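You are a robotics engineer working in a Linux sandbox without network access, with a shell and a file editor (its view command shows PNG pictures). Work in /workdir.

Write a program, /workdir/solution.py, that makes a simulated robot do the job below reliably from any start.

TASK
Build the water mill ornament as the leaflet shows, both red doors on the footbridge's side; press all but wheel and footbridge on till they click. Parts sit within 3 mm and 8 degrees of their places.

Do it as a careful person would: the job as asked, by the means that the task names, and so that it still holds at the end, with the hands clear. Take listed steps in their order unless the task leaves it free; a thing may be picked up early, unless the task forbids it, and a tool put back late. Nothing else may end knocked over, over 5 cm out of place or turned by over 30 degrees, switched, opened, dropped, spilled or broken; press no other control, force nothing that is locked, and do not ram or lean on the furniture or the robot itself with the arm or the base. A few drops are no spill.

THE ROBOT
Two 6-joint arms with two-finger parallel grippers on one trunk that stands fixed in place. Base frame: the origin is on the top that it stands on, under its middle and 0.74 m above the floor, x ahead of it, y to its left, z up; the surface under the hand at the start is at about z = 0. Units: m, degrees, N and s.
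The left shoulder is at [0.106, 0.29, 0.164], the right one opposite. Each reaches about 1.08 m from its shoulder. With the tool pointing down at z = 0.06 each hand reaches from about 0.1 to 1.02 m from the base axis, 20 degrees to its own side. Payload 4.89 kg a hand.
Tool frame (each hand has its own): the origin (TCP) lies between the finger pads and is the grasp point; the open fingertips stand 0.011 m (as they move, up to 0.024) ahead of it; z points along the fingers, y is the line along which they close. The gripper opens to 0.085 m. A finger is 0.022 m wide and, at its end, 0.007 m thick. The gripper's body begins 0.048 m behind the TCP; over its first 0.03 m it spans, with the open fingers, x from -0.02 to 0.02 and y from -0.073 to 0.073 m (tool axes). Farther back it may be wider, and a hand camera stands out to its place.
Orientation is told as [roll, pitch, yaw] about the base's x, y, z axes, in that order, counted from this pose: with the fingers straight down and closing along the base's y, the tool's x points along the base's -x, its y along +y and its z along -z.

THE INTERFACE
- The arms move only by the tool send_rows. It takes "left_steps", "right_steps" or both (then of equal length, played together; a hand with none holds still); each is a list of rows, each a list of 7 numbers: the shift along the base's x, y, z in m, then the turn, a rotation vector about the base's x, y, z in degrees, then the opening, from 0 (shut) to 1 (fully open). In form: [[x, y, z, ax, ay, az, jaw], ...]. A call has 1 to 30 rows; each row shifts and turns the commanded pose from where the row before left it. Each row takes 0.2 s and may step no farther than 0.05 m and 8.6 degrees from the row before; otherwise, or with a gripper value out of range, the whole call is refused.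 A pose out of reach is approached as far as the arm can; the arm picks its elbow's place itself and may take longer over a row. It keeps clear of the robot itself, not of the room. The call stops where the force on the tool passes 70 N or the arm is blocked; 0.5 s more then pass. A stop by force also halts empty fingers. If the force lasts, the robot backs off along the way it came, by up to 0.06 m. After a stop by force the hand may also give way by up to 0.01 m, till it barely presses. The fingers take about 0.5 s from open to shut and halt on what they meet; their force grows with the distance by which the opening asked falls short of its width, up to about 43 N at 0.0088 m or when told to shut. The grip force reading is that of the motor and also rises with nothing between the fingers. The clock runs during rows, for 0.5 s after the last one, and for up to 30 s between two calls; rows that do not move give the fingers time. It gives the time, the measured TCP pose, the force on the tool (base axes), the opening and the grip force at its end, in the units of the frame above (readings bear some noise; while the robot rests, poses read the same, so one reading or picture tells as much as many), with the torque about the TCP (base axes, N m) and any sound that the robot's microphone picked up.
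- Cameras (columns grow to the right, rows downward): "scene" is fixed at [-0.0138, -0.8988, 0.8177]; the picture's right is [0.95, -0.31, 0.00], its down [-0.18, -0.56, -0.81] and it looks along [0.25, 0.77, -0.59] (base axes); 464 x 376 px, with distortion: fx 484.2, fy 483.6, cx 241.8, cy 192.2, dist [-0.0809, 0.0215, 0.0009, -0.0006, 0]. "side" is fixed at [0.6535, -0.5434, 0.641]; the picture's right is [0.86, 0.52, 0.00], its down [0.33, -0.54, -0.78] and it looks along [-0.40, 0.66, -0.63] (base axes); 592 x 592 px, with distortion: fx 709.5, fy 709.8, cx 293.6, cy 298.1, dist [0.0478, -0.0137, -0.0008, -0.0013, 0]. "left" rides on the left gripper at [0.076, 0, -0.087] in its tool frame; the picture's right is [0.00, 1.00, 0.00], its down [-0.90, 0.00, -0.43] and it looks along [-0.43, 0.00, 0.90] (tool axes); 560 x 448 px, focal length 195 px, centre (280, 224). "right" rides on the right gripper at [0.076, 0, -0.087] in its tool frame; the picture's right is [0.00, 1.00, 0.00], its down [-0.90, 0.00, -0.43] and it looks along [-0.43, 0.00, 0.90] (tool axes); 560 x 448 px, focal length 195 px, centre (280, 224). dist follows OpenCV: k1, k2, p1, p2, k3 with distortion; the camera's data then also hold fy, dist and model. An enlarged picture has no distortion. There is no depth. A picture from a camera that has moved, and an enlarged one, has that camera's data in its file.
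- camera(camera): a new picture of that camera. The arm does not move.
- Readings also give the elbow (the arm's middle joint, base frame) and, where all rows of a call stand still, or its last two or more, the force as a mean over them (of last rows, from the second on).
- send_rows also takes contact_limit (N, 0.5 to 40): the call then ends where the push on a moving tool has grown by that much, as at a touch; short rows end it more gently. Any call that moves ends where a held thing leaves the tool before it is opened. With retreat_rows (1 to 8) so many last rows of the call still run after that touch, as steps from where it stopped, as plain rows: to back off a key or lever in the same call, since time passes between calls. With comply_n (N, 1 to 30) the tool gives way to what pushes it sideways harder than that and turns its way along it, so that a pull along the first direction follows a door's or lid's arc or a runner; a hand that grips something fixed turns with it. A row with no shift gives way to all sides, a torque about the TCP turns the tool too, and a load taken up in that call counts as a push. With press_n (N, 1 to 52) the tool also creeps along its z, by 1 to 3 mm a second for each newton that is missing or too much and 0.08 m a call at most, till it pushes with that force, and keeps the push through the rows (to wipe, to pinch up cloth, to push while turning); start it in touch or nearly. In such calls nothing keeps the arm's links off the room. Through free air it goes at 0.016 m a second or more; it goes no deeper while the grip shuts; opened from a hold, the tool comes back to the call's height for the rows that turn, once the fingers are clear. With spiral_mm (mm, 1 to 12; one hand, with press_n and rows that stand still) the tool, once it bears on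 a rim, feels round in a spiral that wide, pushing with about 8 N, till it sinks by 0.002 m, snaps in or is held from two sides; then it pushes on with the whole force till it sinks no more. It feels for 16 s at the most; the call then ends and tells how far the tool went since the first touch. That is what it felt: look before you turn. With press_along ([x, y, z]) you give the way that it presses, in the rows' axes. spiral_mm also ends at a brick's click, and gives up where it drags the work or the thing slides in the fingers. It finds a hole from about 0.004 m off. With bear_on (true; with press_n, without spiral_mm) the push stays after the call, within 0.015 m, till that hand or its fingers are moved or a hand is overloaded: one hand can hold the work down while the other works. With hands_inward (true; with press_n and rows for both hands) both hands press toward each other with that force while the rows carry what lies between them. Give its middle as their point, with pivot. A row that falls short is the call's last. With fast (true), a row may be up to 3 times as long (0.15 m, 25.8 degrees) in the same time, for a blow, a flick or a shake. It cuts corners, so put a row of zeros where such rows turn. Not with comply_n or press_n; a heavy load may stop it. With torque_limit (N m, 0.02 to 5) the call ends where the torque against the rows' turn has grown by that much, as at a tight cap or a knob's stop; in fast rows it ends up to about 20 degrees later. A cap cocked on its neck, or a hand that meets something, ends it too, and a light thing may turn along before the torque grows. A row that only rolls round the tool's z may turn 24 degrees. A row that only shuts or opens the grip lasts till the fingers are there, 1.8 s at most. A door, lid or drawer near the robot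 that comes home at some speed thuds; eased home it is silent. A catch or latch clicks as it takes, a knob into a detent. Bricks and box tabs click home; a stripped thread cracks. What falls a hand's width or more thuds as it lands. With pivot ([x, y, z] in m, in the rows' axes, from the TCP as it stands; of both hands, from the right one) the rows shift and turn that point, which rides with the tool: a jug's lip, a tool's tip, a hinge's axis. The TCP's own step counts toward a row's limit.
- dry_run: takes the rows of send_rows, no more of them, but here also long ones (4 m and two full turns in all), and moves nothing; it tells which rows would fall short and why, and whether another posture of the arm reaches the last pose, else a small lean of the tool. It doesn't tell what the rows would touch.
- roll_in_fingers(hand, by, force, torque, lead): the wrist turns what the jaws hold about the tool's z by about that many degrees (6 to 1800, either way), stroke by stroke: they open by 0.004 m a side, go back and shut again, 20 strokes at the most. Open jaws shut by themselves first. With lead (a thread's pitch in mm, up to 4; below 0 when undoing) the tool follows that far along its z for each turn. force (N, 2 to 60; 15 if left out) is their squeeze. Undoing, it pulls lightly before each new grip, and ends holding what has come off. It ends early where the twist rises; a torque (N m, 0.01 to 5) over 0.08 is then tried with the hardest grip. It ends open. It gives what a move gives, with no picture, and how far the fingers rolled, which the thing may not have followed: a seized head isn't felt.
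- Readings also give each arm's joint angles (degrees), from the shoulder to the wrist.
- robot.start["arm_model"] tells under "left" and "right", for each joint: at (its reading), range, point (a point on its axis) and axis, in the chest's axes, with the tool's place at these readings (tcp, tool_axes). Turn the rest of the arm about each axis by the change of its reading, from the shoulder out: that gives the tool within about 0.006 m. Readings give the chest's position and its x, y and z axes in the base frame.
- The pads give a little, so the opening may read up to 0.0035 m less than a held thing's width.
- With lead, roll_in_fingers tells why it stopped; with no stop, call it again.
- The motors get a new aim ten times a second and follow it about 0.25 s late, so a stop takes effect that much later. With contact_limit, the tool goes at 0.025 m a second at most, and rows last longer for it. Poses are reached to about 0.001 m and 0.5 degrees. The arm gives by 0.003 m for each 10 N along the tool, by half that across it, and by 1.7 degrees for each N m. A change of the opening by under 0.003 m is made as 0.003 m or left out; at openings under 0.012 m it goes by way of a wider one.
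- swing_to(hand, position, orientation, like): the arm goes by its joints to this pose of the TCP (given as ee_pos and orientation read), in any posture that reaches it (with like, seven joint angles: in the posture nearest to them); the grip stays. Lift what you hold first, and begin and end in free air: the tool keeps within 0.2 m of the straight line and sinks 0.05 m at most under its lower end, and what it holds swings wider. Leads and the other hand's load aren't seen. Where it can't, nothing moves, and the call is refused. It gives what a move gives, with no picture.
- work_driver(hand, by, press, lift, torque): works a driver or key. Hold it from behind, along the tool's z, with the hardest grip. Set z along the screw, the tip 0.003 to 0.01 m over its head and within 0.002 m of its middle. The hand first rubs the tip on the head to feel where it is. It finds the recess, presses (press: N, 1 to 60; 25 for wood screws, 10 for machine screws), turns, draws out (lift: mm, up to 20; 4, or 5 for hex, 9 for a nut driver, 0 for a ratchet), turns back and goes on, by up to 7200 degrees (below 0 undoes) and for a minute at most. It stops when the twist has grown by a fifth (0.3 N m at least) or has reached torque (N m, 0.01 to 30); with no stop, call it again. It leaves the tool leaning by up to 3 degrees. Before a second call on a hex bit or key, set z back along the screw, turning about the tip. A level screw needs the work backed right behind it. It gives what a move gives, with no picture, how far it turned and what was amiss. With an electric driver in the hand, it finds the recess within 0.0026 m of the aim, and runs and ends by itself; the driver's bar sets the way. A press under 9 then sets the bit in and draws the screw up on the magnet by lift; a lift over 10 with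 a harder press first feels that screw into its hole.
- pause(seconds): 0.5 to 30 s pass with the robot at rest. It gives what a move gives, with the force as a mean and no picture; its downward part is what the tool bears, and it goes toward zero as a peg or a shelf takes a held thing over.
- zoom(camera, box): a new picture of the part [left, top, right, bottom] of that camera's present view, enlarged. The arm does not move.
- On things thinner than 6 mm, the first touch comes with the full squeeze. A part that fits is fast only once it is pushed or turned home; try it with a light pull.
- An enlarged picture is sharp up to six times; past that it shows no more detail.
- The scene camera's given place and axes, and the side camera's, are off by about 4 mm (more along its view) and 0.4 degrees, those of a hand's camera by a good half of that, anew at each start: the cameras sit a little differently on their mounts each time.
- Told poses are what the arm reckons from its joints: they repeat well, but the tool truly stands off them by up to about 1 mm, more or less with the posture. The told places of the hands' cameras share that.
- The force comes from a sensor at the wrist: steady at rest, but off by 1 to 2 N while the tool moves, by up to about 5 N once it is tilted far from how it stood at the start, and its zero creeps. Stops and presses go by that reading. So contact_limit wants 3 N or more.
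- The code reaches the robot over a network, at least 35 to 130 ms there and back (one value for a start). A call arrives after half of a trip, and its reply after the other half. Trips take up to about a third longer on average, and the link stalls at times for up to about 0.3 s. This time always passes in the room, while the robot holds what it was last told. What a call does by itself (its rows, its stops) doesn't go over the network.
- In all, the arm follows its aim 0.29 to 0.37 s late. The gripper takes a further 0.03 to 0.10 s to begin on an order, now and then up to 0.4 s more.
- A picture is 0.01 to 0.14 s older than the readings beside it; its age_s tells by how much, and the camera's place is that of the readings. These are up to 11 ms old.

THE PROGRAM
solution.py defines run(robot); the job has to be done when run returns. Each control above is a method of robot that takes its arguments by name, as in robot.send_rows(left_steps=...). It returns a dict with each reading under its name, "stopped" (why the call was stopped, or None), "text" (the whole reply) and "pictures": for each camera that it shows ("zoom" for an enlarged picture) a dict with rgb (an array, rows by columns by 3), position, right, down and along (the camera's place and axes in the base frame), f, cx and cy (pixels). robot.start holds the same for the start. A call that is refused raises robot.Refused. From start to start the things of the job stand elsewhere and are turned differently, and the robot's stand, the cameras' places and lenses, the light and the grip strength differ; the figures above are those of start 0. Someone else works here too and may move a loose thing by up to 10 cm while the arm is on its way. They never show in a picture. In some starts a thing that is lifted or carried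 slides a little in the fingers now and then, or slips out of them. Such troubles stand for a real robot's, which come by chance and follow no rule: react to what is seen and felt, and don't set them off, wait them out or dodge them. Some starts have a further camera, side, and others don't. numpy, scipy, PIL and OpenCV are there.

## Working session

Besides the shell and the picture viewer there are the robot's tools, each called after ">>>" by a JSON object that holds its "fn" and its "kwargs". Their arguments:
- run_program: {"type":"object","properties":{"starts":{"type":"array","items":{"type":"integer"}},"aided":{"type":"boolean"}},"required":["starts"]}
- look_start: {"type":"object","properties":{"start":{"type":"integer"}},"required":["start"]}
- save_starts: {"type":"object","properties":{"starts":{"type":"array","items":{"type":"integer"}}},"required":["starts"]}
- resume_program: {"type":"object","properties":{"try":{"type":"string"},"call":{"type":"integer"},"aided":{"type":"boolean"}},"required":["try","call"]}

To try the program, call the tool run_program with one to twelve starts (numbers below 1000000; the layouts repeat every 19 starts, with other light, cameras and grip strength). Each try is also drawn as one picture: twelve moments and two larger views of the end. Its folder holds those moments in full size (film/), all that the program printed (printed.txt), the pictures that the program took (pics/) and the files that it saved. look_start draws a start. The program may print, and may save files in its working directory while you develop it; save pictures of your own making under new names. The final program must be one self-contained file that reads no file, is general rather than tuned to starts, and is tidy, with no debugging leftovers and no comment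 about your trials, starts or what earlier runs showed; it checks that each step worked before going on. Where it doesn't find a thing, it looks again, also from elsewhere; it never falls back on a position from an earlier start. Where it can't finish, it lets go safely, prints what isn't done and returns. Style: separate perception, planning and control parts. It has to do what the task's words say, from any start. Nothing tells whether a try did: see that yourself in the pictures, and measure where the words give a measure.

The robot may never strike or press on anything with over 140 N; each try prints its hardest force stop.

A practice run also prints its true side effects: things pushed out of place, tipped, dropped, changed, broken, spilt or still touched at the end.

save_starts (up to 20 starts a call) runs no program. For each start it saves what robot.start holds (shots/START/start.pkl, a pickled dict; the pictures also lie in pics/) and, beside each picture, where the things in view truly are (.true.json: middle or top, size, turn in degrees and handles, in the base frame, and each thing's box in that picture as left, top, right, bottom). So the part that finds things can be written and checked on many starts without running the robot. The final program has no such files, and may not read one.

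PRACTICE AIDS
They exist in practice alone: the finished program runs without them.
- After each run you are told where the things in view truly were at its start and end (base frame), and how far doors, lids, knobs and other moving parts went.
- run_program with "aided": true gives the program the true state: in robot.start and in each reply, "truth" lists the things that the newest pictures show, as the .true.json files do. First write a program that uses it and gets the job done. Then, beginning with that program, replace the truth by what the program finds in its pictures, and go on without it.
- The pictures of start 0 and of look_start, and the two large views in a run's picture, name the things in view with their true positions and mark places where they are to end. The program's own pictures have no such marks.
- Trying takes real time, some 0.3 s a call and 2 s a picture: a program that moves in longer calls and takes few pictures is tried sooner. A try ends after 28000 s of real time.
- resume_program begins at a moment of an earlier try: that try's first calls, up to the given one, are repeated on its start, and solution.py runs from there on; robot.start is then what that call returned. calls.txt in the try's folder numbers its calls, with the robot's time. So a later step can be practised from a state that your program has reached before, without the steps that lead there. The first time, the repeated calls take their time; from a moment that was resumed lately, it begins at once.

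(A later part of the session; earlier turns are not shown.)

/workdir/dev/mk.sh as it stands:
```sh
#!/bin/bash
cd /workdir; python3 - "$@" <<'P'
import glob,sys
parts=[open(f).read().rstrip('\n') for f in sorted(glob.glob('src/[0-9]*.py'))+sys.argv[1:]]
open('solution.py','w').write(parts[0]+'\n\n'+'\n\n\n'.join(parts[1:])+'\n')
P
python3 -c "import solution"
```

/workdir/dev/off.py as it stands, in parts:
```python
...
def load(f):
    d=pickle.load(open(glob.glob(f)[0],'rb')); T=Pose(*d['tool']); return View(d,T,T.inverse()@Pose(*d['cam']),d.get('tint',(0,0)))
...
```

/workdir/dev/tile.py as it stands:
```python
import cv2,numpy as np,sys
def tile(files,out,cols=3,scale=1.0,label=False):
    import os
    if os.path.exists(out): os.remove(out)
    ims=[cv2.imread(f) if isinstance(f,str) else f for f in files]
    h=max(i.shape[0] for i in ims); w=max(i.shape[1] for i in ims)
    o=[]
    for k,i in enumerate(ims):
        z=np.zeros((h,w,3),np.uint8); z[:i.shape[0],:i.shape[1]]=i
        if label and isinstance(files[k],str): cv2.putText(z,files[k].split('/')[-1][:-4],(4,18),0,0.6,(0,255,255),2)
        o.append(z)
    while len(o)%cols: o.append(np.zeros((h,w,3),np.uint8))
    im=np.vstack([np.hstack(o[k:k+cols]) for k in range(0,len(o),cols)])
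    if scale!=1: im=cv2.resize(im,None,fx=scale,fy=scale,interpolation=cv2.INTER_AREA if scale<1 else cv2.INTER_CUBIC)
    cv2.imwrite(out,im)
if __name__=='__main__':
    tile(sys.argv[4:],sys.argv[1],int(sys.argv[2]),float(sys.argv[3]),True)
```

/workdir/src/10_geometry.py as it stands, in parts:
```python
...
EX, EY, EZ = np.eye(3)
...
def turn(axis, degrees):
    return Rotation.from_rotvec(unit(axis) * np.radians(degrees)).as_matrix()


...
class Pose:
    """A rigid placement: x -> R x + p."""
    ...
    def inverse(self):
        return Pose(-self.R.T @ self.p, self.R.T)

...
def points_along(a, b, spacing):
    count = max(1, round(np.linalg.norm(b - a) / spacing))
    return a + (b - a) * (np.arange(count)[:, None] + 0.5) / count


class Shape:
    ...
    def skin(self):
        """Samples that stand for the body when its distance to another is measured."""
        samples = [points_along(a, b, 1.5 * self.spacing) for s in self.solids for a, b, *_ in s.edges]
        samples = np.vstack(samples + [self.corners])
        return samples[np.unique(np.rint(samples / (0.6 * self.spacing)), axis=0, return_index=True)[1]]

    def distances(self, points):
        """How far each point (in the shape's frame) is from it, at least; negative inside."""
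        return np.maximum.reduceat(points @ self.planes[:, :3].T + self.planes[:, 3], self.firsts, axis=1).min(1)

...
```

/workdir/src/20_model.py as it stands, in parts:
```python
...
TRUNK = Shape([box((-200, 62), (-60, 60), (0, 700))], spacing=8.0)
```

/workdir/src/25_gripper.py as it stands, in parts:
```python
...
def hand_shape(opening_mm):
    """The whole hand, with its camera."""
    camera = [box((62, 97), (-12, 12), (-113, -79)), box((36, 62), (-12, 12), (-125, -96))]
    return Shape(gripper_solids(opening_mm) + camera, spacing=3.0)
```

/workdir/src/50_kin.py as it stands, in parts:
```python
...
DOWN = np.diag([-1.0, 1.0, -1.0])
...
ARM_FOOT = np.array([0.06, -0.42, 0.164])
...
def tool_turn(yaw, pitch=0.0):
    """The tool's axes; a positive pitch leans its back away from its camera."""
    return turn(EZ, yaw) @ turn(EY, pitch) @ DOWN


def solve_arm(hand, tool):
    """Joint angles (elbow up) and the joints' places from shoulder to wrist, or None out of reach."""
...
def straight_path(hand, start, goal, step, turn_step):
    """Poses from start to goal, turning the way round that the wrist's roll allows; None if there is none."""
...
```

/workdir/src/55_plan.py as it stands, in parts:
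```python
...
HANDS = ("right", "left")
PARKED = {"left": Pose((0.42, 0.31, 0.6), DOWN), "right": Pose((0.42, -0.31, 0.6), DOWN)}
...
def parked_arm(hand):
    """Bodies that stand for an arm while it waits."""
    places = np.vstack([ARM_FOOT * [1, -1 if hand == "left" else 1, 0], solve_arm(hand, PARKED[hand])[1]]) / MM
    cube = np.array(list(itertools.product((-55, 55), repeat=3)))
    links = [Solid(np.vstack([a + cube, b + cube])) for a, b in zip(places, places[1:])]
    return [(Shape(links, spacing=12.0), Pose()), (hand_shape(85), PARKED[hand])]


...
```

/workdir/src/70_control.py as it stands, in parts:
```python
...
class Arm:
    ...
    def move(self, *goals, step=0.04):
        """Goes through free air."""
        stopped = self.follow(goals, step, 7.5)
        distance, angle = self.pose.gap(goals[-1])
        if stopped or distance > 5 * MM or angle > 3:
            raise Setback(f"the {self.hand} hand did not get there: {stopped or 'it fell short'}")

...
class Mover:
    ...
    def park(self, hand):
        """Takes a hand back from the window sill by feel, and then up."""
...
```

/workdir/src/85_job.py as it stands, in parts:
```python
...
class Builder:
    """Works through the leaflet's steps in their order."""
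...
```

View /workdir/runs/022_start18/film.png

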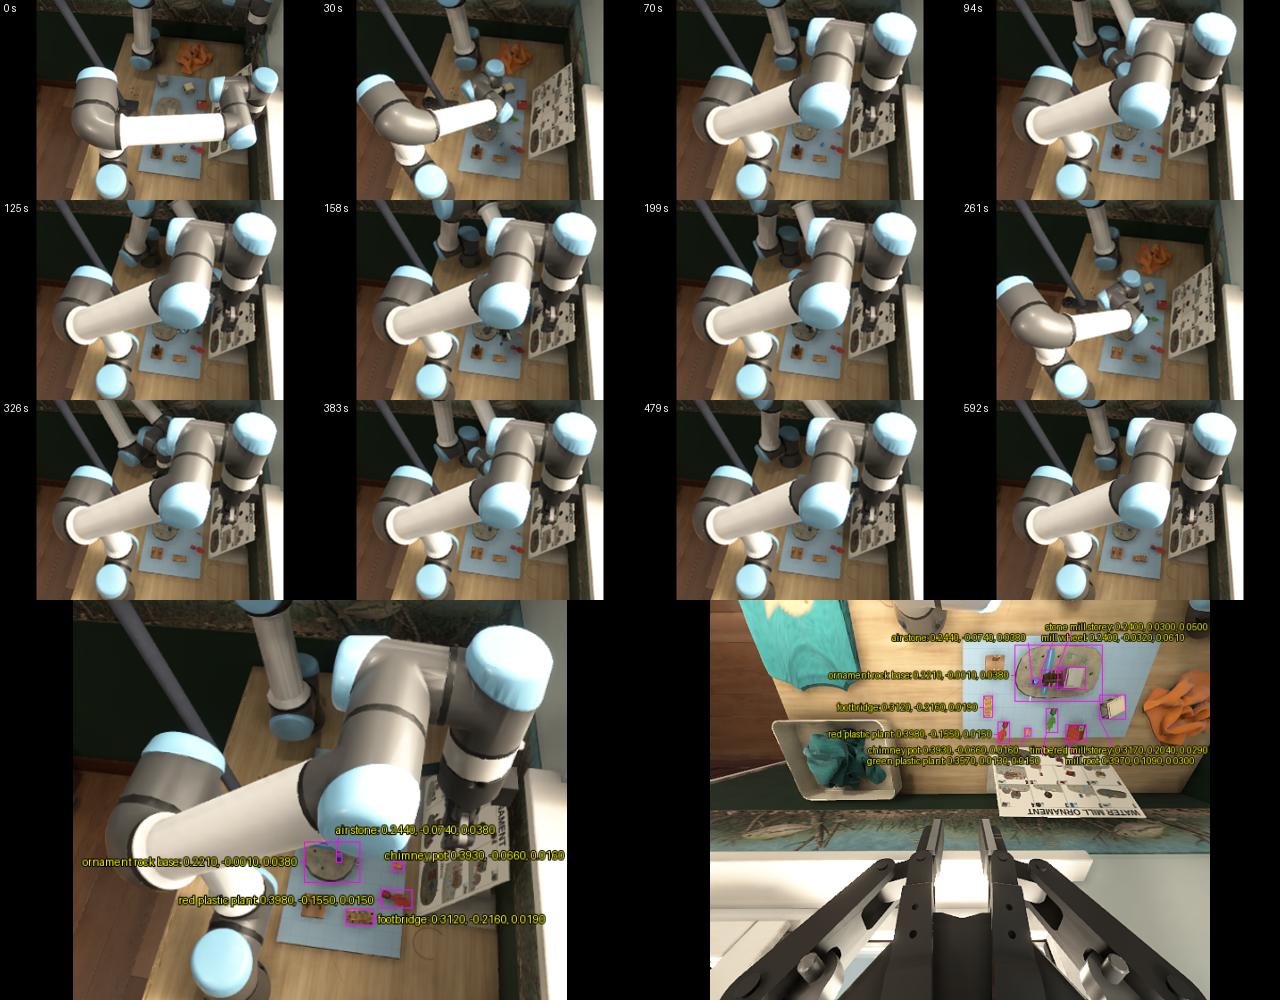

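```bash
cd /workdir; grep -h "out of reach" runs/0*/log.txt | sed 's/.*out of reach, //' | sed 's/[0-9.]\+/N/g' | sort | uniq -c; grep -l "out of reach" runs/0*/log.txt; sed -n '163,165p' runs/022_start56/calls.txt | cut -c1-600; ls runs/022_start56 | grep -v pkl; ls runs/022_start56/pics | tail -3
```

```text
      3 N/N SETBACK a pose is out of reach @ follow < move < park < finish < run
     19 approached as far as the arm can: row N (row N: the arm would meet the robot's body; short by N m and N degrees)"]
runs/014_start2/log.txt
runs/016_start2/log.txt
runs/016_start27/log.txt
runs/022_start18/log.txt
runs/022_start56/log.txt
163 330.0 s zoom
164 332.7 s send_rows
165 335.9 s send_rows
calls.txt
film
film.png
log.txt
pics
printed.txt
solution.py
295_zoom.png
297_zoom.json
297_zoom.png
```

```bash
cd /workdir; for s in 1 6; do echo == $s; grep -v "feel False\|revise  \|trim" runs/022_start$s/log.txt | cut -c1-190 | grep -B22 -m1 "no way to take"; done
```

```text
== 1
391/824 #59 pinpoint base d[-1.3 -0.0 0.0|0.0 0.0 0.1] sh0.32 ag0.54 T-err[ 2.9 -1.8  0. ] tilt0 yaw-119.0 0.2s
399/838    feel True off [-0.19 -0.27  3.12] F [-0.2  0.8  0.1] 0.001
406/851 #60 identify footbridge n2 [190.3 -133.8 27.0|-0.0 0.0 61.7] sure=True d[-0.1 -0.1 0.0|-0.0 -0.0 0.1] sh0.29 ag0.77 T-err[ 0.3  0.2 -0.8] tilt0 yaw-118.0 1.6s
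406/851    seated True d[-0.1 -0.1 0.0|0.0 -0.0 -179.9]
417/867 #63 identify green plant n2 [347.5 -166.2 20.6|97.8 7.4 44.4] sure=True d[-0.8 -0.6 2.0|-8.8 11.6 0.5] sh0.37 ag0.79 T-err[-0.6 -0.9  0.3] tilt97 yaw46.0 1.4s
417/867 MOVE green plant right cost 7.8 lean 45/52 w19 gap5.0 tip [ 0.    1.32 10.51] to [403.5 -121.8 9.0|0.0 0.0 180.0]
425/889 #64 pinpoint green plant d[1.0 -1.2 -0.0|-0.0 -0.0 0.9] sh0.37 ag0.71 T-err[ 0.1 -2.4  0.3] tilt97 yaw46.0 0.1s
429/898    shut 0.0183 38.3 F [ 1.2 -0.4  1.4]
432/910    ! ['heard: thud', 'stopped in row 14 (right hand): the held thing left the tool; the commanded pose is now the measured one']
434/922 SETBACK the green plant slipped from the fingers @ hover < set_down < carry_out < g < make_move
439/928 #66 revise green plant:[463.1 -342.0 12.7|88.3 -7.2 -170.6] T-err[-1.6  3.4  3.9] tilt89 yaw11.0 1.2s
443/936 #67 identify base n2 [244.2 -124.7 9.0|0.0 0.1 -118.5] sure=True d[1.2 0.0 0.0|0.0 -0.1 -0.1] sh0.31 ag0.69 T-err[ 4.  -1.8  0. ] tilt0 yaw-119.0 1.9s
449/950 #68 identify green plant n2 [465.3 -345.3 9.3|87.8 -13.1 -170.5] sure=True d[2.2 -3.3 -3.4|-0.5 5.9 -0.1] sh0.26 ag0.79 T-err[0.7 0.1 0.8] tilt89 yaw11.0 5.4s
449/950    plan 5.4s
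455/973 #69 identify red plant n2 [440.1 -319.4 20.7|97.9 8.4 -146.8] sure=True d[-1.1 -1.2 0.7|8.1 -12.0 0.3] sh0.41 ag0.81 T-err[0.2 0.1 0.3] tilt98 yaw-146.0 1.6s
455/973    plan 5.5s
455/973 MOVE red plant right cost 1.8 lean 0/0 w19 gap5.0 tip [0.   2.2  7.27] to [417.1 -157.5 20.8|-97.8 0.0 22.5]
460/990 #70 pinpoint red plant d[-0.1 0.2 -0.0|0.0 0.0 0.8] sh0.43 ag0.80 T-err[0.5 0.6 0.3] tilt98 yaw-146.0 0.1s
464/999    shut 0.0183 39.0 F [ 0.   0.3 -0.3]
470/1015 #71 place_in_hand red plant d[0.0 0.0 0.0|0.0 0.0 0.0] sh0.15 ag0.68 T-err[ 1.1  0.1 -0.3] tilt98 yaw-157.0 0.1s
477/1027    feel True off [0.37 0.17 2.82] F [-0.5  0.7  0.1] 0.001
485/1044 #72 identify green plant n2 [465.1 -345.3 9.1|88.3 -11.9 -170.6] sure=True d[-0.2 -0.0 -0.2|-0.2 -1.3 0.0] sh0.28 ag0.78 T-err[0.5 0.1 0.4] tilt89 yaw11.0 5.1s
485/1044 SETBACK no way to take the green plant @ next_move < g < <lambda> < make_move < build_in
== 6
401/791    ! ['heard: snap']
402/792    press (10, 16, 22)  n1 d[-0.3 -0.1 -1.2|0.1 -0.1 -0.0] F [-1.3  0.4  3.4]
415/811 #63 identify footbridge n2 [421.7 -128.5 9.0|0.0 0.0 95.9] sure=True d[1.0 0.6 -1.4|-2.1 -1.0 -0.1] sh0.48 ag0.72 T-err[-0.3 -0.5 -0.8] tilt0 yaw-84.0 1.6s
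415/811 MOVE footbridge right cost 1.5 lean 0/0 w26 gap5.0 tip [-0.   0.  15.6] to [224.4 -41.7 27.0|0.0 0.0 90.4]
420/822 #64 pinpoint footbridge d[0.0 0.1 0.0|0.0 0.0 0.1] sh0.50 ag0.85 T-err[-0.3 -0.4 -0.8] tilt0 yaw-84.0 0.1s
424/831    shut 0.026 45.7 F [-0.6 -0.1  1.5]
426/834    ! ['stopped in row 5 (right hand): the held thing left the tool; the commanded pose is now the measured one']
426/834 SETBACK the right hand did not get there: stopped in row 5 (right hand): the held thing left the tool; the commanded pose is now the measured one @ move < travel < hover < insert < c
431/838 #66 revise footbridge:[428.8 -133.6 13.6|-69.5 -12.3 -109.5] T-err[ 4.2 -6.9 -5.3] tilt90 yaw-105.0 9.5s
436/855 #67 identify base n2 [266.5 -8.4 9.0|-0.0 -0.1 -89.8] sure=True d[0.3 -0.0 -0.0|-0.1 0.0 -0.2] sh0.31 ag0.68 T-err[ 4.  -1.1 -0. ] tilt0 yaw-90.0 2.4s
442/868 #68 identify footbridge n2 [423.4 -127.1 21.9|90.0 -0.0 75.0] sure=True d[-5.4 6.5 8.3|-158.1 45.9 -29.0] sh0.30 ag0.56 T-err[-0.7 -0.5 -0.1] tilt90 yaw-105.0 6.6s
442/868    plan 137.0s
448/908 #69 identify red plant n2 [350.5 -35.5 20.8|97.9 4.5 69.4] sure=True d[-0.3 -0.1 0.1|-158.8 58.4 23.2] sh0.41 ag0.86 T-err[-0.4  0.   0.4] tilt98 yaw69.0 1.7s
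448/908    plan 120.0s
448/908 MOVE red plant right cost 7.8 lean 45/52 w19 gap5.0 tip [ 0.    1.32 10.51] to [449.8 58.8 9.0|0.0 0.0 -150.0]
454/954 #70 pinpoint red plant d[0.1 0.9 0.0|0.0 0.0 -0.5] sh0.44 ag0.85 T-err[-0.7 -0.4  0.4] tilt98 yaw69.0 0.1s
458/963    shut 0.0189 45.7 F [1.  2.7 3.6]
464/980 #71 place_in_hand red plant d[0.0 0.0 0.0|0.0 0.0 0.0] sh0.23 ag0.58 T-err[-0.6  0.2  0.1] tilt1 yaw21.0 0.2s
471/991    feel True off [-0.05  0.15  2.68] F [-2.2 -1.3  0.3] 0.001
479/1010 #72 identify footbridge n2 [423.4 -127.0 21.9|89.9 0.0 74.9] sure=True d[0.0 0.1 -0.0|-0.0 -0.1 -0.1] sh0.36 ag0.56 T-err[-0.7 -0.4 -0.1] tilt90 yaw-105.0 5.9s
479/1010    plan 156.9s
485/1050 #73 identify green plant n2 [341.5 -173.7 20.7|-97.9 -5.5 -2.5] sure=True d[0.6 0.2 0.8|12.5 164.5 -20.3] sh0.32 ag0.83 T-err[-0.8 -0.2  0.4] tilt97 yaw176.0 1.6s
485/1050 SETBACK no way to take the footbridge @ next_move < g < <lambda> < make_move < build_in
```

```bash
cd /workdir; cat > dev/x2.py <<'P'
import pickle, re, time
def run(robot):
    b=Builder(robot); mv,pl=b.mover,b.planner
    for hand in HANDS[::-1]: mv.park(hand)
    rng=np.random.default_rng(int(robot.start['left_ee_pos'][0]*1e4)); data=[]; t0=time.time()
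    for hand in HANDS:
        arm=mv.arms[hand]; s=1 if hand=='left' else -1
        arm.move(Pose((0.36,0.05*s,0.3),DOWN)); n=0; t0=time.time()
        while n<260 and time.time()-t0<240:
            if rng.random()<0.65: p=(rng.uniform(0.0,0.33),s*rng.uniform(0.1,0.55),rng.uniform(0.02,0.3))
            else: p=(rng.uniform(0.02,0.22),rng.uniform(-0.35,0.35),rng.uniform(0.02,0.3))
            lean=rng.choice([0,0,25,45,55]); R=turn(turn(EZ,rng.uniform(0,360))@EX,lean)@tool_turn(rng.uniform(0,360))
            goal=Pose(p,R); a=solve_arm(hand,goal)
            if a is None: continue
            path=straight_path(hand,arm.pose,goal,0.02,9)
            if path is None or len(path)>31: continue
            steps=[[float(x) for x in np.r_[q.p-o.p,Rotation.from_matrix(q.R@o.R.T).as_rotvec(degrees=True),1.0]] for o,q in zip(path,path[1:])]
            r=robot.dry_run(**{hand+'_steps':steps}); n+=1
            data.append((hand,[(q.p,q.R) for q in path[1:]],r['text']))
            if n<4: print(r['text'][:400],list(r))
        arm.move(PARKED[hand])
    pickle.dump(data,open('dry.pkl','wb')); print(len(data))
P
bash dev/mk.sh dev/x2.py
```

```text
(no output)
```

>>> {"fn": "run_program", "kwargs": {"starts": [0,2,18], "aided": true}}

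```text
start 0: the program ran to its end; ended at 76 s after 530 calls; force stops 0; side effects: none; picture: runs/023_start0/film.png
truly, at the start (base frame, m): ornament rock base middle [0.259, 0.044, 0.038], turned -149.0 degrees; mill wheel middle [0.308, -0.163, 0.047], turned -88.0 degrees; footbridge middle [0.5, -0.123, 0.019], turned -127.0 degrees; air stone middle [0.398, -0.126, 0.016], turned 107.0 degrees; stone mill storey middle [0.362, 0.324, 0.032], turned 99.0 degrees; timbered mill storey middle [0.442, 0.252, 0.029], turned 26.0 degrees; mill roof middle [0.446, 0.157, 0.03], turned -88.0 degrees; chimney pot middle [0.437, -0.062, 0.016], turned 138.0 degrees; green plastic plant middle [0.445, -0.025, 0.015], turned 51.0 degrees; red plastic plant middle [0.499, 0.082, 0.015], turned -37.0 degrees; water mill leaflet middle [0.635, 0.049, 0.133], turned -88.0 degrees; orange towel middle [0.439, 0.519, 0.022], its own corners [[0.529, 0.53, 0.003], [0.446, 0.619, 0.003], [0.355, 0.63, 0.022], [0.358, 0.391, 0.005]], 30% lying open; blue project board middle [0.37, 0.039, 0.005], turned -88.0 degrees; wooden wheel rest middle [0.308, -0.163, 0.031], turned -88.0 degrees
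truly, at the end (base frame, m): ornament rock base middle [0.259, 0.044, 0.038], turned -149.0 degrees; mill wheel middle [0.308, -0.163, 0.047], turned -88.0 degrees; footbridge middle [0.5, -0.123, 0.019], turned -127.0 degrees; air stone middle [0.398, -0.126, 0.016], turned 107.0 degrees; stone mill storey middle [0.362, 0.324, 0.032], turned 99.0 degrees; timbered mill storey middle [0.442, 0.252, 0.029], turned 26.0 degrees; mill roof middle [0.446, 0.157, 0.03], turned -88.0 degrees; chimney pot middle [0.437, -0.062, 0.016], turned 138.0 degrees; green plastic plant middle [0.445, -0.025, 0.015], turned 51.0 degrees; red plastic plant middle [0.499, 0.082, 0.015], turned -37.0 degrees
right hand would fall short: row 19 (row 19: the arm would meet the other arm; short by 0.019 m and 7.0 degrees; no clear posture reaches the last pose from here; it does with the tool turned by [11.0, 10.0, 0.0] degrees about the base axes) ['stopped', 'text', 'right hand would fall short', 'truth', 'pictures']
every row is in reach ['stopped', 'text', 'every row is in reach', 'truth', 'pictures']
every row is in reach ['stopped', 'text', 'every row is in reach', 'truth', 'pictures']
every row is in reach ['stopped', 'text', 'every row is in reach', 'truth', 'pictures']
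every row is in reach ['stopped', 'text', 'every row is in reach', 'truth', 'pictures']
every row is in reach ['stopped', 'text', 'every row is in reach', 'truth', 'pictures']
520

start 2: the program ran to its end; ended at 67 s after 530 calls; force stops 0; side effects: none; picture: runs/023_start2/film.png
truly, at the start (base frame, m): ornament rock base middle [0.304, 0.051, 0.038], turned -90.0 degrees; mill wheel middle [0.284, -0.148, 0.047], turned -90.0 degrees; footbridge middle [0.384, -0.153, 0.019], turned -90.0 degrees; air stone middle [0.492, 0.094, 0.016], turned -145.0 degrees; stone mill storey middle [0.353, 0.281, 0.032], turned -174.0 degrees; timbered mill storey middle [0.436, 0.254, 0.029], turned -46.0 degrees; mill roof middle [0.434, 0.168, 0.03], turned -90.0 degrees; chimney pot middle [0.342, -0.143, 0.016], turned 102.0 degrees; green plastic plant middle [0.472, -0.032, 0.015], turned 37.0 degrees; red plastic plant middle [0.448, -0.078, 0.015], turned -2.0 degrees; orange towel middle [0.439, 0.519, 0.022], its own corners [[0.529, 0.53, 0.003], [0.446, 0.619, 0.003], [0.355, 0.63, 0.022], [0.358, 0.391, 0.005]], 30% lying open; water mill leaflet middle [0.645, 0.056, 0.133], turned -90.0 degrees; wooden wheel rest middle [0.284, -0.148, 0.031], turned -90.0 degrees; blue project board middle [0.354, 0.052, 0.005], turned -90.0 degrees
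truly, at the end (base frame, m): ornament rock base middle [0.304, 0.051, 0.038], turned -90.0 degrees; mill wheel middle [0.284, -0.148, 0.047], turned -90.0 degrees; footbridge middle [0.384, -0.153, 0.019], turned -90.0 degrees; air stone middle [0.492, 0.094, 0.016], turned -145.0 degrees; stone mill storey middle [0.353, 0.281, 0.032], turned -174.0 degrees; timbered mill storey middle [0.436, 0.254, 0.029], turned -46.0 degrees; mill roof middle [0.434, 0.168, 0.03], turned -90.0 degrees; chimney pot middle [0.342, -0.143, 0.016], turned 102.0 degrees; green plastic plant middle [0.472, -0.032, 0.015], turned 37.0 degrees; red plastic plant middle [0.448, -0.078, 0.015], turned -2.0 degrees
every row is in reach ['stopped', 'text', 'every row is in reach', 'truth', 'pictures']
every row is in reach ['stopped', 'text', 'every row is in reach', 'truth', 'pictures']
right hand would fall short: row 16 (row 16: the arm would meet the robot's body; short by 0.017 m and 5.0 degrees; no clear posture reaches the last pose from here; it does with the tool turned by [-6.0, -10.0, -9.0] degrees about the base axes) ['stopped', 'text', 'right hand would fall short', 'truth', 'pictures']
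every row is in reach ['stopped', 'text', 'every row is in reach', 'truth', 'pictures']
left hand would fall short: row 19, 20, 21, 22 (row 19: the arm would meet the other arm; short by 0.004 m and 1.0 degrees; no clear posture reaches the last pose from here) ['stopped', 'text', 'left hand would fall short', 'truth', 'pictures']
every row is in reach ['stopped', 'text', 'every row is in reach', 'truth', 'pictures']
520

start 18: the program ran to its end; ended at 90 s after 529 calls; force stops 0; side effects: none; picture: runs/023_start18/film.png
truly, at the start (base frame, m): ornament rock base middle [0.22, -0.001, 0.038], turned -90.0 degrees; mill wheel middle [0.2, -0.2, 0.047], turned -90.0 degrees; footbridge middle [0.312, -0.216, 0.019], turned 2.0 degrees; air stone middle [0.317, -0.141, 0.016], turned 142.0 degrees; stone mill storey middle [0.164, 0.229, 0.032], turned -59.0 degrees; timbered mill storey middle [0.317, 0.204, 0.029], turned -62.0 degrees; mill roof middle [0.397, 0.109, 0.03], turned 3.0 degrees; chimney pot middle [0.393, -0.066, 0.016], turned -113.0 degrees; green plastic plant middle [0.357, 0.013, 0.015], turned 92.0 degrees; red plastic plant middle [0.398, -0.155, 0.015], turned 79.0 degrees; water mill leaflet middle [0.548, 0.013, 0.133], turned -91.0 degrees
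truly, at the end (base frame, m): ornament rock base middle [0.22, -0.001, 0.038], turned -90.0 degrees; mill wheel middle [0.2, -0.2, 0.047], turned -90.0 degrees; footbridge middle [0.312, -0.216, 0.019], turned 2.0 degrees; air stone middle [0.317, -0.141, 0.016], turned 142.0 degrees; stone mill storey middle [0.164, 0.229, 0.032], turned -59.0 degrees; timbered mill storey middle [0.317, 0.204, 0.029], turned -62.0 degrees; mill roof middle [0.397, 0.109, 0.03], turned 3.0 degrees; chimney pot middle [0.393, -0.066, 0.016], turned -113.0 degrees; green plastic plant middle [0.357, 0.013, 0.015], turned 92.0 degrees; red plastic plant middle [0.398, -0.155, 0.015], turned 79.0 degrees
every row is in reach ['stopped', 'text', 'every row is in reach', 'truth', 'pictures']
every row is in reach ['stopped', 'text', 'every row is in reach', 'truth', 'pictures']
every row is in reach ['stopped', 'text', 'every row is in reach', 'truth', 'pictures']
left hand would fall short: row 20, 21 (row 20: the arm would meet the robot's body; short by 0.004 m and 1.0 degrees; no clear posture reaches the last pose from here; it does with the tool turned by [7.0, -5.0, -12.0] degrees about the base axes) ['stopped', 'text', 'left hand would fall short', 'truth', 'pictures']
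every row is in reach ['stopped', 'text', 'every row is in reach', 'truth', 'pictures']
every row is in reach ['stopped', 'text', 'every row is in reach', 'truth', 'pictures']
520
```

```bash
cd /workdir/dev; export OMP_NUM_THREADS=1; cat > sc.py <<'P'
from off import *
import re
def samples():
    free,blocked=[],[]
    for f in glob.glob('/workdir/runs/023*/dry.pkl'):
        for hand,path,text in pickle.load(open(f,'rb')):
            m=re.search(r'\(row (\d+): ([^;]*);(?: short by ([0-9.]+) m)?',text)
            P=[Pose(*q) for q in path]
            if m:
                k=int(m.group(1))-1; blocked.append((hand,P[k],m.group(2),m.group(3)))
                if k>0: free.append((hand,P[k-1],1))
            else: free.append((hand,P[-1],0))
    return free,blocked
def seg(points,a,b):
    t=np.clip((points-a)@(b-a)/((b-a)@(b-a)),0,1); return np.linalg.norm(points-a-t[:,None]*(b-a),axis=1).min()
def feats(hand,T):
    ang,pl=solve_arm(hand,T); foot=ARM_FOOT*[1,-1 if hand=='left' else 1,1]
    H=T(hand_shape(85).skin[::4]); W=np.vstack([points_along(a,b,0.01) for a,b in zip(pl[3:],list(pl[4:])+[T.p-0.2*T.R[:,2]])])
    F=points_along(pl[2],pl[3],0.01)
    col=(foot*[1,1,0],foot); sh=(foot,pl[0]); up=(pl[0],pl[1]); fo=(pl[2],pl[3])
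    return np.array([seg(H,*col),seg(H,*sh),seg(H,*up),seg(H,*fo),seg(W,*col),seg(W,*sh),seg(W,*up),TRUNK.distances(H).min(),TRUNK.distances(np.vstack([W,F])).min()])*1000,ang
if __name__=='__main__':
    free,blocked=samples()
    print(len(free),collections.Counter(b[2] for b in blocked))
    Ff=np.array([feats(h,T)[0] for h,T,_ in free]); print('names Hcol Hsh Hup Hfo Wcol Wsh Wup Htr Wtr'); print('free min',Ff.min(0).round()); print('free 1%',np.percentile(Ff,1,axis=0).round())
    B=[(feats(h,T),h,T,w,s) for h,T,w,s in blocked if 'other arm' not in w]
    lim=np.percentile(Ff,0.5,axis=0)
    print(collections.Counter((int((f-lim).argmin()),w[:30]) for (f,a),h,T,w,s in B))
    for k in range(9):
        v=sorted(f[k] for (f,a),h,T,w,s in B if (f-lim).argmin()==k and 'body' in w); print(k,np.round(v[::max(1,len(v)//12)]),np.round(v[-3:]))
    for (f,a),h,T,w,s in B:
        if (f-lim).min()>15 or 'body' not in w: print(h,T.p.round(2),f.round(),a.round(),w[:40],s)
P
timeout 500 python3 sc.py | cut -c1-200 | head -70
```

```text
1560 Counter({"the arm would meet the robot's body": 253, 'the arm would meet the other arm': 167})
names Hcol Hsh Hup Hfo Wcol Wsh Wup Htr Wtr
free min [ 75.  68.  52.  46. 148. 148. 136. -60. -60.]
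free 1% [ 90.  80.  81.  60. 160. 159. 147. -57. -50.]
Counter({(1, "the arm would meet the robot's"): 120, (2, "the arm would meet the robot's"): 32, (7, "the arm would meet the robot's"): 30, (0, "the arm would meet the robot's"): 24, (8, "the arm would
0 [66. 67. 70. 72. 73. 74. 78. 82. 84. 89. 91. 94.] [93. 94. 95.]
1 [ 53.  61.  67.  69.  71.  74.  75.  78.  80.  81.  84. 114.] [139. 141. 144.]
2 [ 43.  60.  63.  64.  67.  69.  71.  73.  74.  75.  76.  76.  78.  80.  84. 131.] [105. 131. 145.]
3 [38. 48. 55. 56. 57. 74. 85. 94. 97.] [85. 94. 97.]
4 [] []
5 [136. 138. 141. 142. 143. 144. 146. 146. 147. 149. 149. 150. 152. 152. 153. 155.] [152. 153. 155.]
6 [145. 165.] [145. 165.]
7 [-60. -60. -60. -59. -59. -58. -58. -57. -53. -52. -48. -42. -41. -37. -32.] [-35. -32. -21.]
8 [-60. -60. -59. -59. -58. -58. -58. -57. -57. -57. -56. -56. -55. -52. -48. -48. -43. -41. -38. -35.] [-41. -38. -35.]
right [0.06 0.   0.04] [351. 331. 331. 126. 323. 323. 284. -41. -13.] [ 71.   7. 134. 141.  90. 103.] the arm would meet the robot's body 0.019
right [0.07 0.12 0.03] [369. 339. 294. 146. 268. 269. 242. -37.  16.] [ 65.  31. 142. 213.  69.   6.] the arm would meet the robot's body 0.015
right [ 0.26 -0.41  0.21] [150. 100. 102. 127. 291. 289. 260. 297. 137.] [ -41.  -54.  139.   84.   90. -111.] the arm would meet the robot's body 0.004
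right [ 0.05 -0.17  0.21] [218. 218. 235. 112. 408. 406. 339. -38. -26.] [ 84.  -9. 120.  74. 114.  54.] the arm would meet the robot's body 0.019
right [ 0.08 -0.14  0.22] [256. 247. 247. 103. 375. 375. 319. -21.   7.] [ 86. -16. 126.  89. 125.  10.] the arm would meet the robot's body 0.007
right [ 0.25 -0.42  0.18] [130.  95. 101. 127. 261. 260. 235. 268. 112.] [-45. -56. 143.  87.  90.  45.] the arm would meet the robot's body 0.017
left [0.04 0.01 0.09] [303. 265. 265. 160. 286. 285. 255. -42.  77.] [ 48.  -1. 139. 121.  50. -73.] the arm would meet the robot's body 0.012
left [0.32 0.35 0.22] [205. 139. 139. 146. 287. 283. 257. 260. 128.] [-45. -52. 139.  81.  66. 173.] the arm would meet the robot's body 0.005
right [ 0.25 -0.43  0.27] [181. 134. 135. 127. 352. 343. 304. 307. 116.] [-47. -53. 129.  76.  90. -91.] the arm would meet the robot's body 0.012
right [ 0.25 -0.44  0.28] [181. 138. 138. 130. 360. 350. 309. 301. 101.] [-51. -53. 128.  75.  90.  78.] the arm would meet the robot's body 0.02
right [ 0.11 -0.15  0.09] [238. 240. 245. 108. 318. 317. 280. -35. -24.] [ 77.  -2. 135. 108. 120. 149.] the arm would meet the robot's body 0.005
right [ 0.25 -0.44  0.25] [167. 141. 148. 127. 330. 323. 288. 325. 104.] [ -49.  -54.  133.   79.   90. -166.] the arm would meet the robot's body 0.019
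right [ 0.25 -0.42  0.17] [124.  95.  95. 127. 247. 247. 224. 279. 113.] [-44. -58. 145.  87.  90. -40.] the arm would meet the robot's body 0.013
left [ 0.18 -0.19  0.14] [494. 493. 431.  74. 469. 469. 368.  43. -16.] [ 80.  24. 110. 155. 128. -24.] the arm would meet the robot's body 0.02
left [0.24 0.42 0.23] [151. 124. 133. 127. 314. 303. 277. 274. 102.] [-47. -57. 135.  78.  90.   6.] the arm would meet the robot's body 0.02
left [0.21 0.35 0.27] [165. 115. 105. 132. 350. 321. 311. 223. 133.] [-42. -54. 127.  57.  85. -48.] the arm would meet the robot's body 0.006
left [0.25 0.42 0.24] [189. 125. 125. 127. 320. 313. 282. 281. 122.] [-44. -55. 134.  79.  90. 147.] the arm would meet the robot's body 0.01
left [0.25 0.42 0.27] [165. 121. 122. 127. 346. 333. 300. 268. 108.] [-47. -55. 130.  75.  90.  65.] the arm would meet the robot's body 0.018
left [0.17 0.17 0.04] [232. 254. 275.  85. 271. 271. 244. -13. -10.] [ 75.  11. 142. 124. 136. 165.] the arm would meet the robot's body 0.019
right [ 0.25 -0.41  0.27] [191. 125. 125. 128. 348. 337. 301. 275. 129.] [-43. -55. 130.  75.  90. -65.] the arm would meet the robot's body 0.006
right [ 0.06 -0.04  0.05] [315. 276. 270. 149. 357. 356. 307. -32. 112.] [ 50.  11. 128. 105.  63.  18.] the arm would meet the robot's body 0.007
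right [ 0.04 -0.05  0.08] [263. 218. 218. 142. 179. 179. 165. -35.  74.] [  59.  -15.  155.  156.   72. -117.] the arm would meet the robot's body 0.003
right [ 0.13 -0.03  0.12] [360. 353. 332. 103. 465. 465. 367. -37. -38.] [ 81.  16. 111.  91. 126.  32.] the arm would meet the robot's body 0.005
right [0.15 0.18 0.27] [555. 555. 453.  94. 534. 534. 388.  50.  -7.] [  85.   15.   98.  127.  133. -136.] the arm would meet the robot's body 0.011
left [0.33 0.31 0.28] [244. 149. 145. 155. 329. 309. 288. 226. 112.] [-47. -54. 133.  68.  55.  56.] the arm would meet the robot's body 0.012
left [0.26 0.42 0.23] [160. 114. 115. 127. 310. 309. 274. 269. 133.] [-43. -53. 136.  83.  90.  66.] the arm would meet the robot's body 0.004
left [ 0.12 -0.12  0.28] [494. 492. 410.  97. 570. 570. 392. -18.   0.] [ 87.  14.  92.  95. 132.   9.] the arm would meet the robot's body 0.011
left [ 0.17 -0.19  0.18] [523. 519. 425. 104. 455. 454. 362.  28. -35.] [ 79.  19. 113. 161. 123. -88.] the arm would meet the robot's body 0.01
left [0.09 0.04 0.05] [286. 258. 258. 127. 285. 284. 255. -42.  13.] [ 65.   0. 140. 140.  90.   1.] the arm would meet the robot's body 0.013
left [0.26 0.43 0.26] [173. 144. 150. 127. 343. 338. 298. 278. 122.] [-46. -52. 131.  79.  90.  30.] the arm would meet the robot's body 0.007
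left [0.25 0.44 0.21] [167. 134. 131. 127. 293. 290. 261. 307. 106.] [-48. -55. 138.  83.  90. -10.] the arm would meet the robot's body 0.019
```

```bash
cd /workdir/dev; export OMP_NUM_THREADS=1; cat > sc2.py <<'P'
from sc import *
free,blocked=samples()
def f2(hand,T):
    f,a=feats(hand,T); pl=solve_arm(hand,T)[1]
    U=np.vstack([points_along(a_,b,0.01) for a_,b in zip(pl[:2],pl[1:3])])
    idle=parked_arm(HANDS[hand==HANDS[0]])
    L=np.vstack([points_along(a_,b,0.02) for a_,b in zip(pl[2:],pl[3:])]+[pl[3:]])
    o=lambda X:min(s.distances(P.inverse()(X)).min() for s,P in idle)*1000
    return np.r_[min(f[:3]),f[3],min(f[4:7]),f[7],f[8],TRUNK.distances(U).min()*1000,o(U),o(L),o(T(hand_shape(85).skin[::4]))],a
lim=np.array([100,66,170,8,56,70,56,56,15])
Ff=np.array([f2(h,T)[0] for h,T,k in free if k==0]); print('Hown Hfo Wown Htr Wtr Utr Uidle Lidle Hidle'); print('free lost',(Ff<lim).mean(0).round(2),(Ff<lim).any(1).mean())
for h,T,w,s in blocked:
    f,a=f2(h,T)
    if (f>=lim).all(): print(h,T.p.round(2),f.round(),a.round(),w[18:40],s)
P
timeout 500 python3 sc2.py | cut -c1-200 | head -50
```

```text
Hown Hfo Wown Htr Wtr Utr Uidle Lidle Hidle
free lost [0.05 0.01 0.05 0.15 0.15 0.03 0.   0.   0.02] 0.34035087719298246
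right [0.1  0.13 0.11] [430. 142. 381.  27.  85. 178. 453.  84.  16.] [ 64.  19. 104. 109.  73.  58.]  the other arm 0.004
left [ 0.18 -0.2   0.15] [462. 127. 392.  92.  85. 158. 434.  67.  18.] [ 66.  22.  92. 114.  90.  43.]  the other arm 0.004
left [ 0.2  -0.21  0.13] [457. 127. 392.  85.  97. 142. 424.  69.  19.] [ 66.  25.  91. 116.  90.  31.]  the other arm 0.006
right [0.12 0.17 0.17] [404. 153. 348.  14.  82. 227. 503. 163.  18.] [ 59.  10. 117. 144.  60.   8.]  the other arm 0.011
```

```bash
cd /workdir/dev; cat p1.py; echo ----; cat p2.py
```

```text
from off import *
import time,traceback
PARTS={p.name:p for p in [BASE,WHEEL_REST]+STEPS}
def mkscene(rec):
    poses,b,l,cl=rec; sc=Scene(); sc.board=Pose(*b); sc.leaflet=Pose(*l); sc.clutter=[(Shape([Solid(c/MM)],spacing=6.0),Pose()) for c in cl]
    for n,P in poses.items():
        p=PARTS[n]; P=Pose(*P)
        if p is not WHEEL and not (p is BASE and angle_between(P.R[:,2],EZ)>3) and not(n=='stone storey' and angle_between(P.R[:,2],EZ)>6):
            rest=min([r@a@s@sp for r in p.rests for a in p.alike for s in p.same for sp in p.spins] if p in STEPS else [np.eye(3)],key=lambda r:angle_between(r[2],P.R[2]))
            P=sc.set_down(p,swing(P.R@rest[2],EZ)@P.R,P(p.shape.middle))
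        sc.poses[p]=P
    return sc
MOUNT=Pose((0.076,0,-0.087),CAMERA_AXES)
def lean(T): return angle_between(T.R[:,2],-EZ)
def dry(sc,verbose=True):
    pl=Planner(sc); out=[]; cur=[Pose(sc.board.p+(0.01,0,LOOKOUT),DOWN)]
    def go(T,op=85,load=None):
        try: path=pl.crossing(cur[0],T,op,load)
        except Setback: print(ps(cur[0]),ps(T),[solve_arm(pl.hand,x)[0].round() for x in (cur[0],T)]); raise
        if path_through(pl.hand,[cur[0],path[0]]) is None or path_through(pl.hand,[path[-1],T]) is None: out.append('!!LEG')
        cur[0]=T
    def inspect(p):
        k=sc.poses[p]; axis=k.R[:,0] if abs(k.R[2,0])<.7 else k.R[:,2]
        for b in (40,220,130,310):
            T=pl.viewpoint(MOUNT,cur[0],p,heading(axis)+b)
            if T is None: out.append('!!view')
            else: go(T)
    def use(h):
        if h!=pl.hand:
            go(PARKED[pl.hand]); pl.hand=h; cur[0]=PARKED[h]; out.append('<'+h+'>'); go(Pose(sc.board.p+(0.01,0,LOOKOUT),DOWN)); cal()
    def cal():
        vs=pl.round_views(MOUNT,sc.poses[BASE].p)
        if len(vs)<4: out.append('!!cal%d'%len(vs))
        for T in vs: go(T)
    def do(m):
        use(m.hand); g=m.grip; T=g.start@g.tool; U=m.goal@g.tool
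        out.append('%s(%.1f %.0f/%.0f)'%(m.part.name[:3],m.cost,lean(T),lean(U)))
        go(T.backed(STANDOFF),round(g.width+2*g.gap)); cur[0]=T.shifted(.02*EZ); sc.poses.pop(m.part)
        if m.part is not BASE: go(U.shifted(HOVER*EZ),round(g.width),Load(m.part,g,g.tool.inverse()))
        sc.place(m.part,m.goal); cur[0]=U.backed(STANDOFF)
    t0=time.time()
    try:
        cal()
        for k in range(4):
            if pl.base_is_borne(sc.poses[BASE],5*MM): break
            s=sc.poses[BASE]; m=pl.base_move(); do(m)
            if m.part is BASE: out.append('d%.0f/%.0f'%(s.gap(m.goal)[0]*1e3,s.gap(m.goal)[1]))
        for p in STEPS:
            for k in range(6):
                inspect(p)
                if sc.is_seated(p): break
                do(pl.next_move(p))
            if p.push:
                h,T=pl.pressing_pose(p)
                if h!=pl.hand or lean(T)>1: out.append('press:%s%.0f'%(h[0],lean(T)))
                sc.clicked.add(p)
            sc.built.append(p); go(Pose(sc.board.p+(0.01,0,LOOKOUT),DOWN))
    except Setback as e: out.append('!!SETBACK %s %s'%(e,traceback.format_exc().splitlines()[-7:-3] if verbose else ''))
    return ' '.join(out)+' %.0fs'%(time.time()-t0)
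if __name__=='__main__':
    scs=pickle.load(open('scenes.pkl','rb'))
    for k in (sys.argv[1:] or scs): print(k,dry(mkscene(scs[k])),flush=True)
----
from p1 import *
f=Planner.strain; n=[0]
def g(*a): n[0]+=1; return f(*a)
Planner.strain=g
r=Planner.route; depth=[0]; stats=[]
def route(self,part,start,bodies,stops,limit=9):
    depth[0]+=1; n0=n[0]; t0=time.time()
    try: m=r(self,part,start,bodies,stops,limit); return m
    finally:
        depth[0]-=1
        if not depth[0] and time.time()-t0>1.5: stats.append('%s/%d:%d,%.0fs,%s'%(part.name[:5],stops,n[0]-n0,time.time()-t0,bool(m)))
Planner.route=route
scs=pickle.load(open('scenes.pkl','rb'))
for k in (sys.argv[1:] or scs): stats.clear(); s=dry(mkscene(scs[k])); print(k,s[-5:],'!!' in s,stats,flush=True)
```

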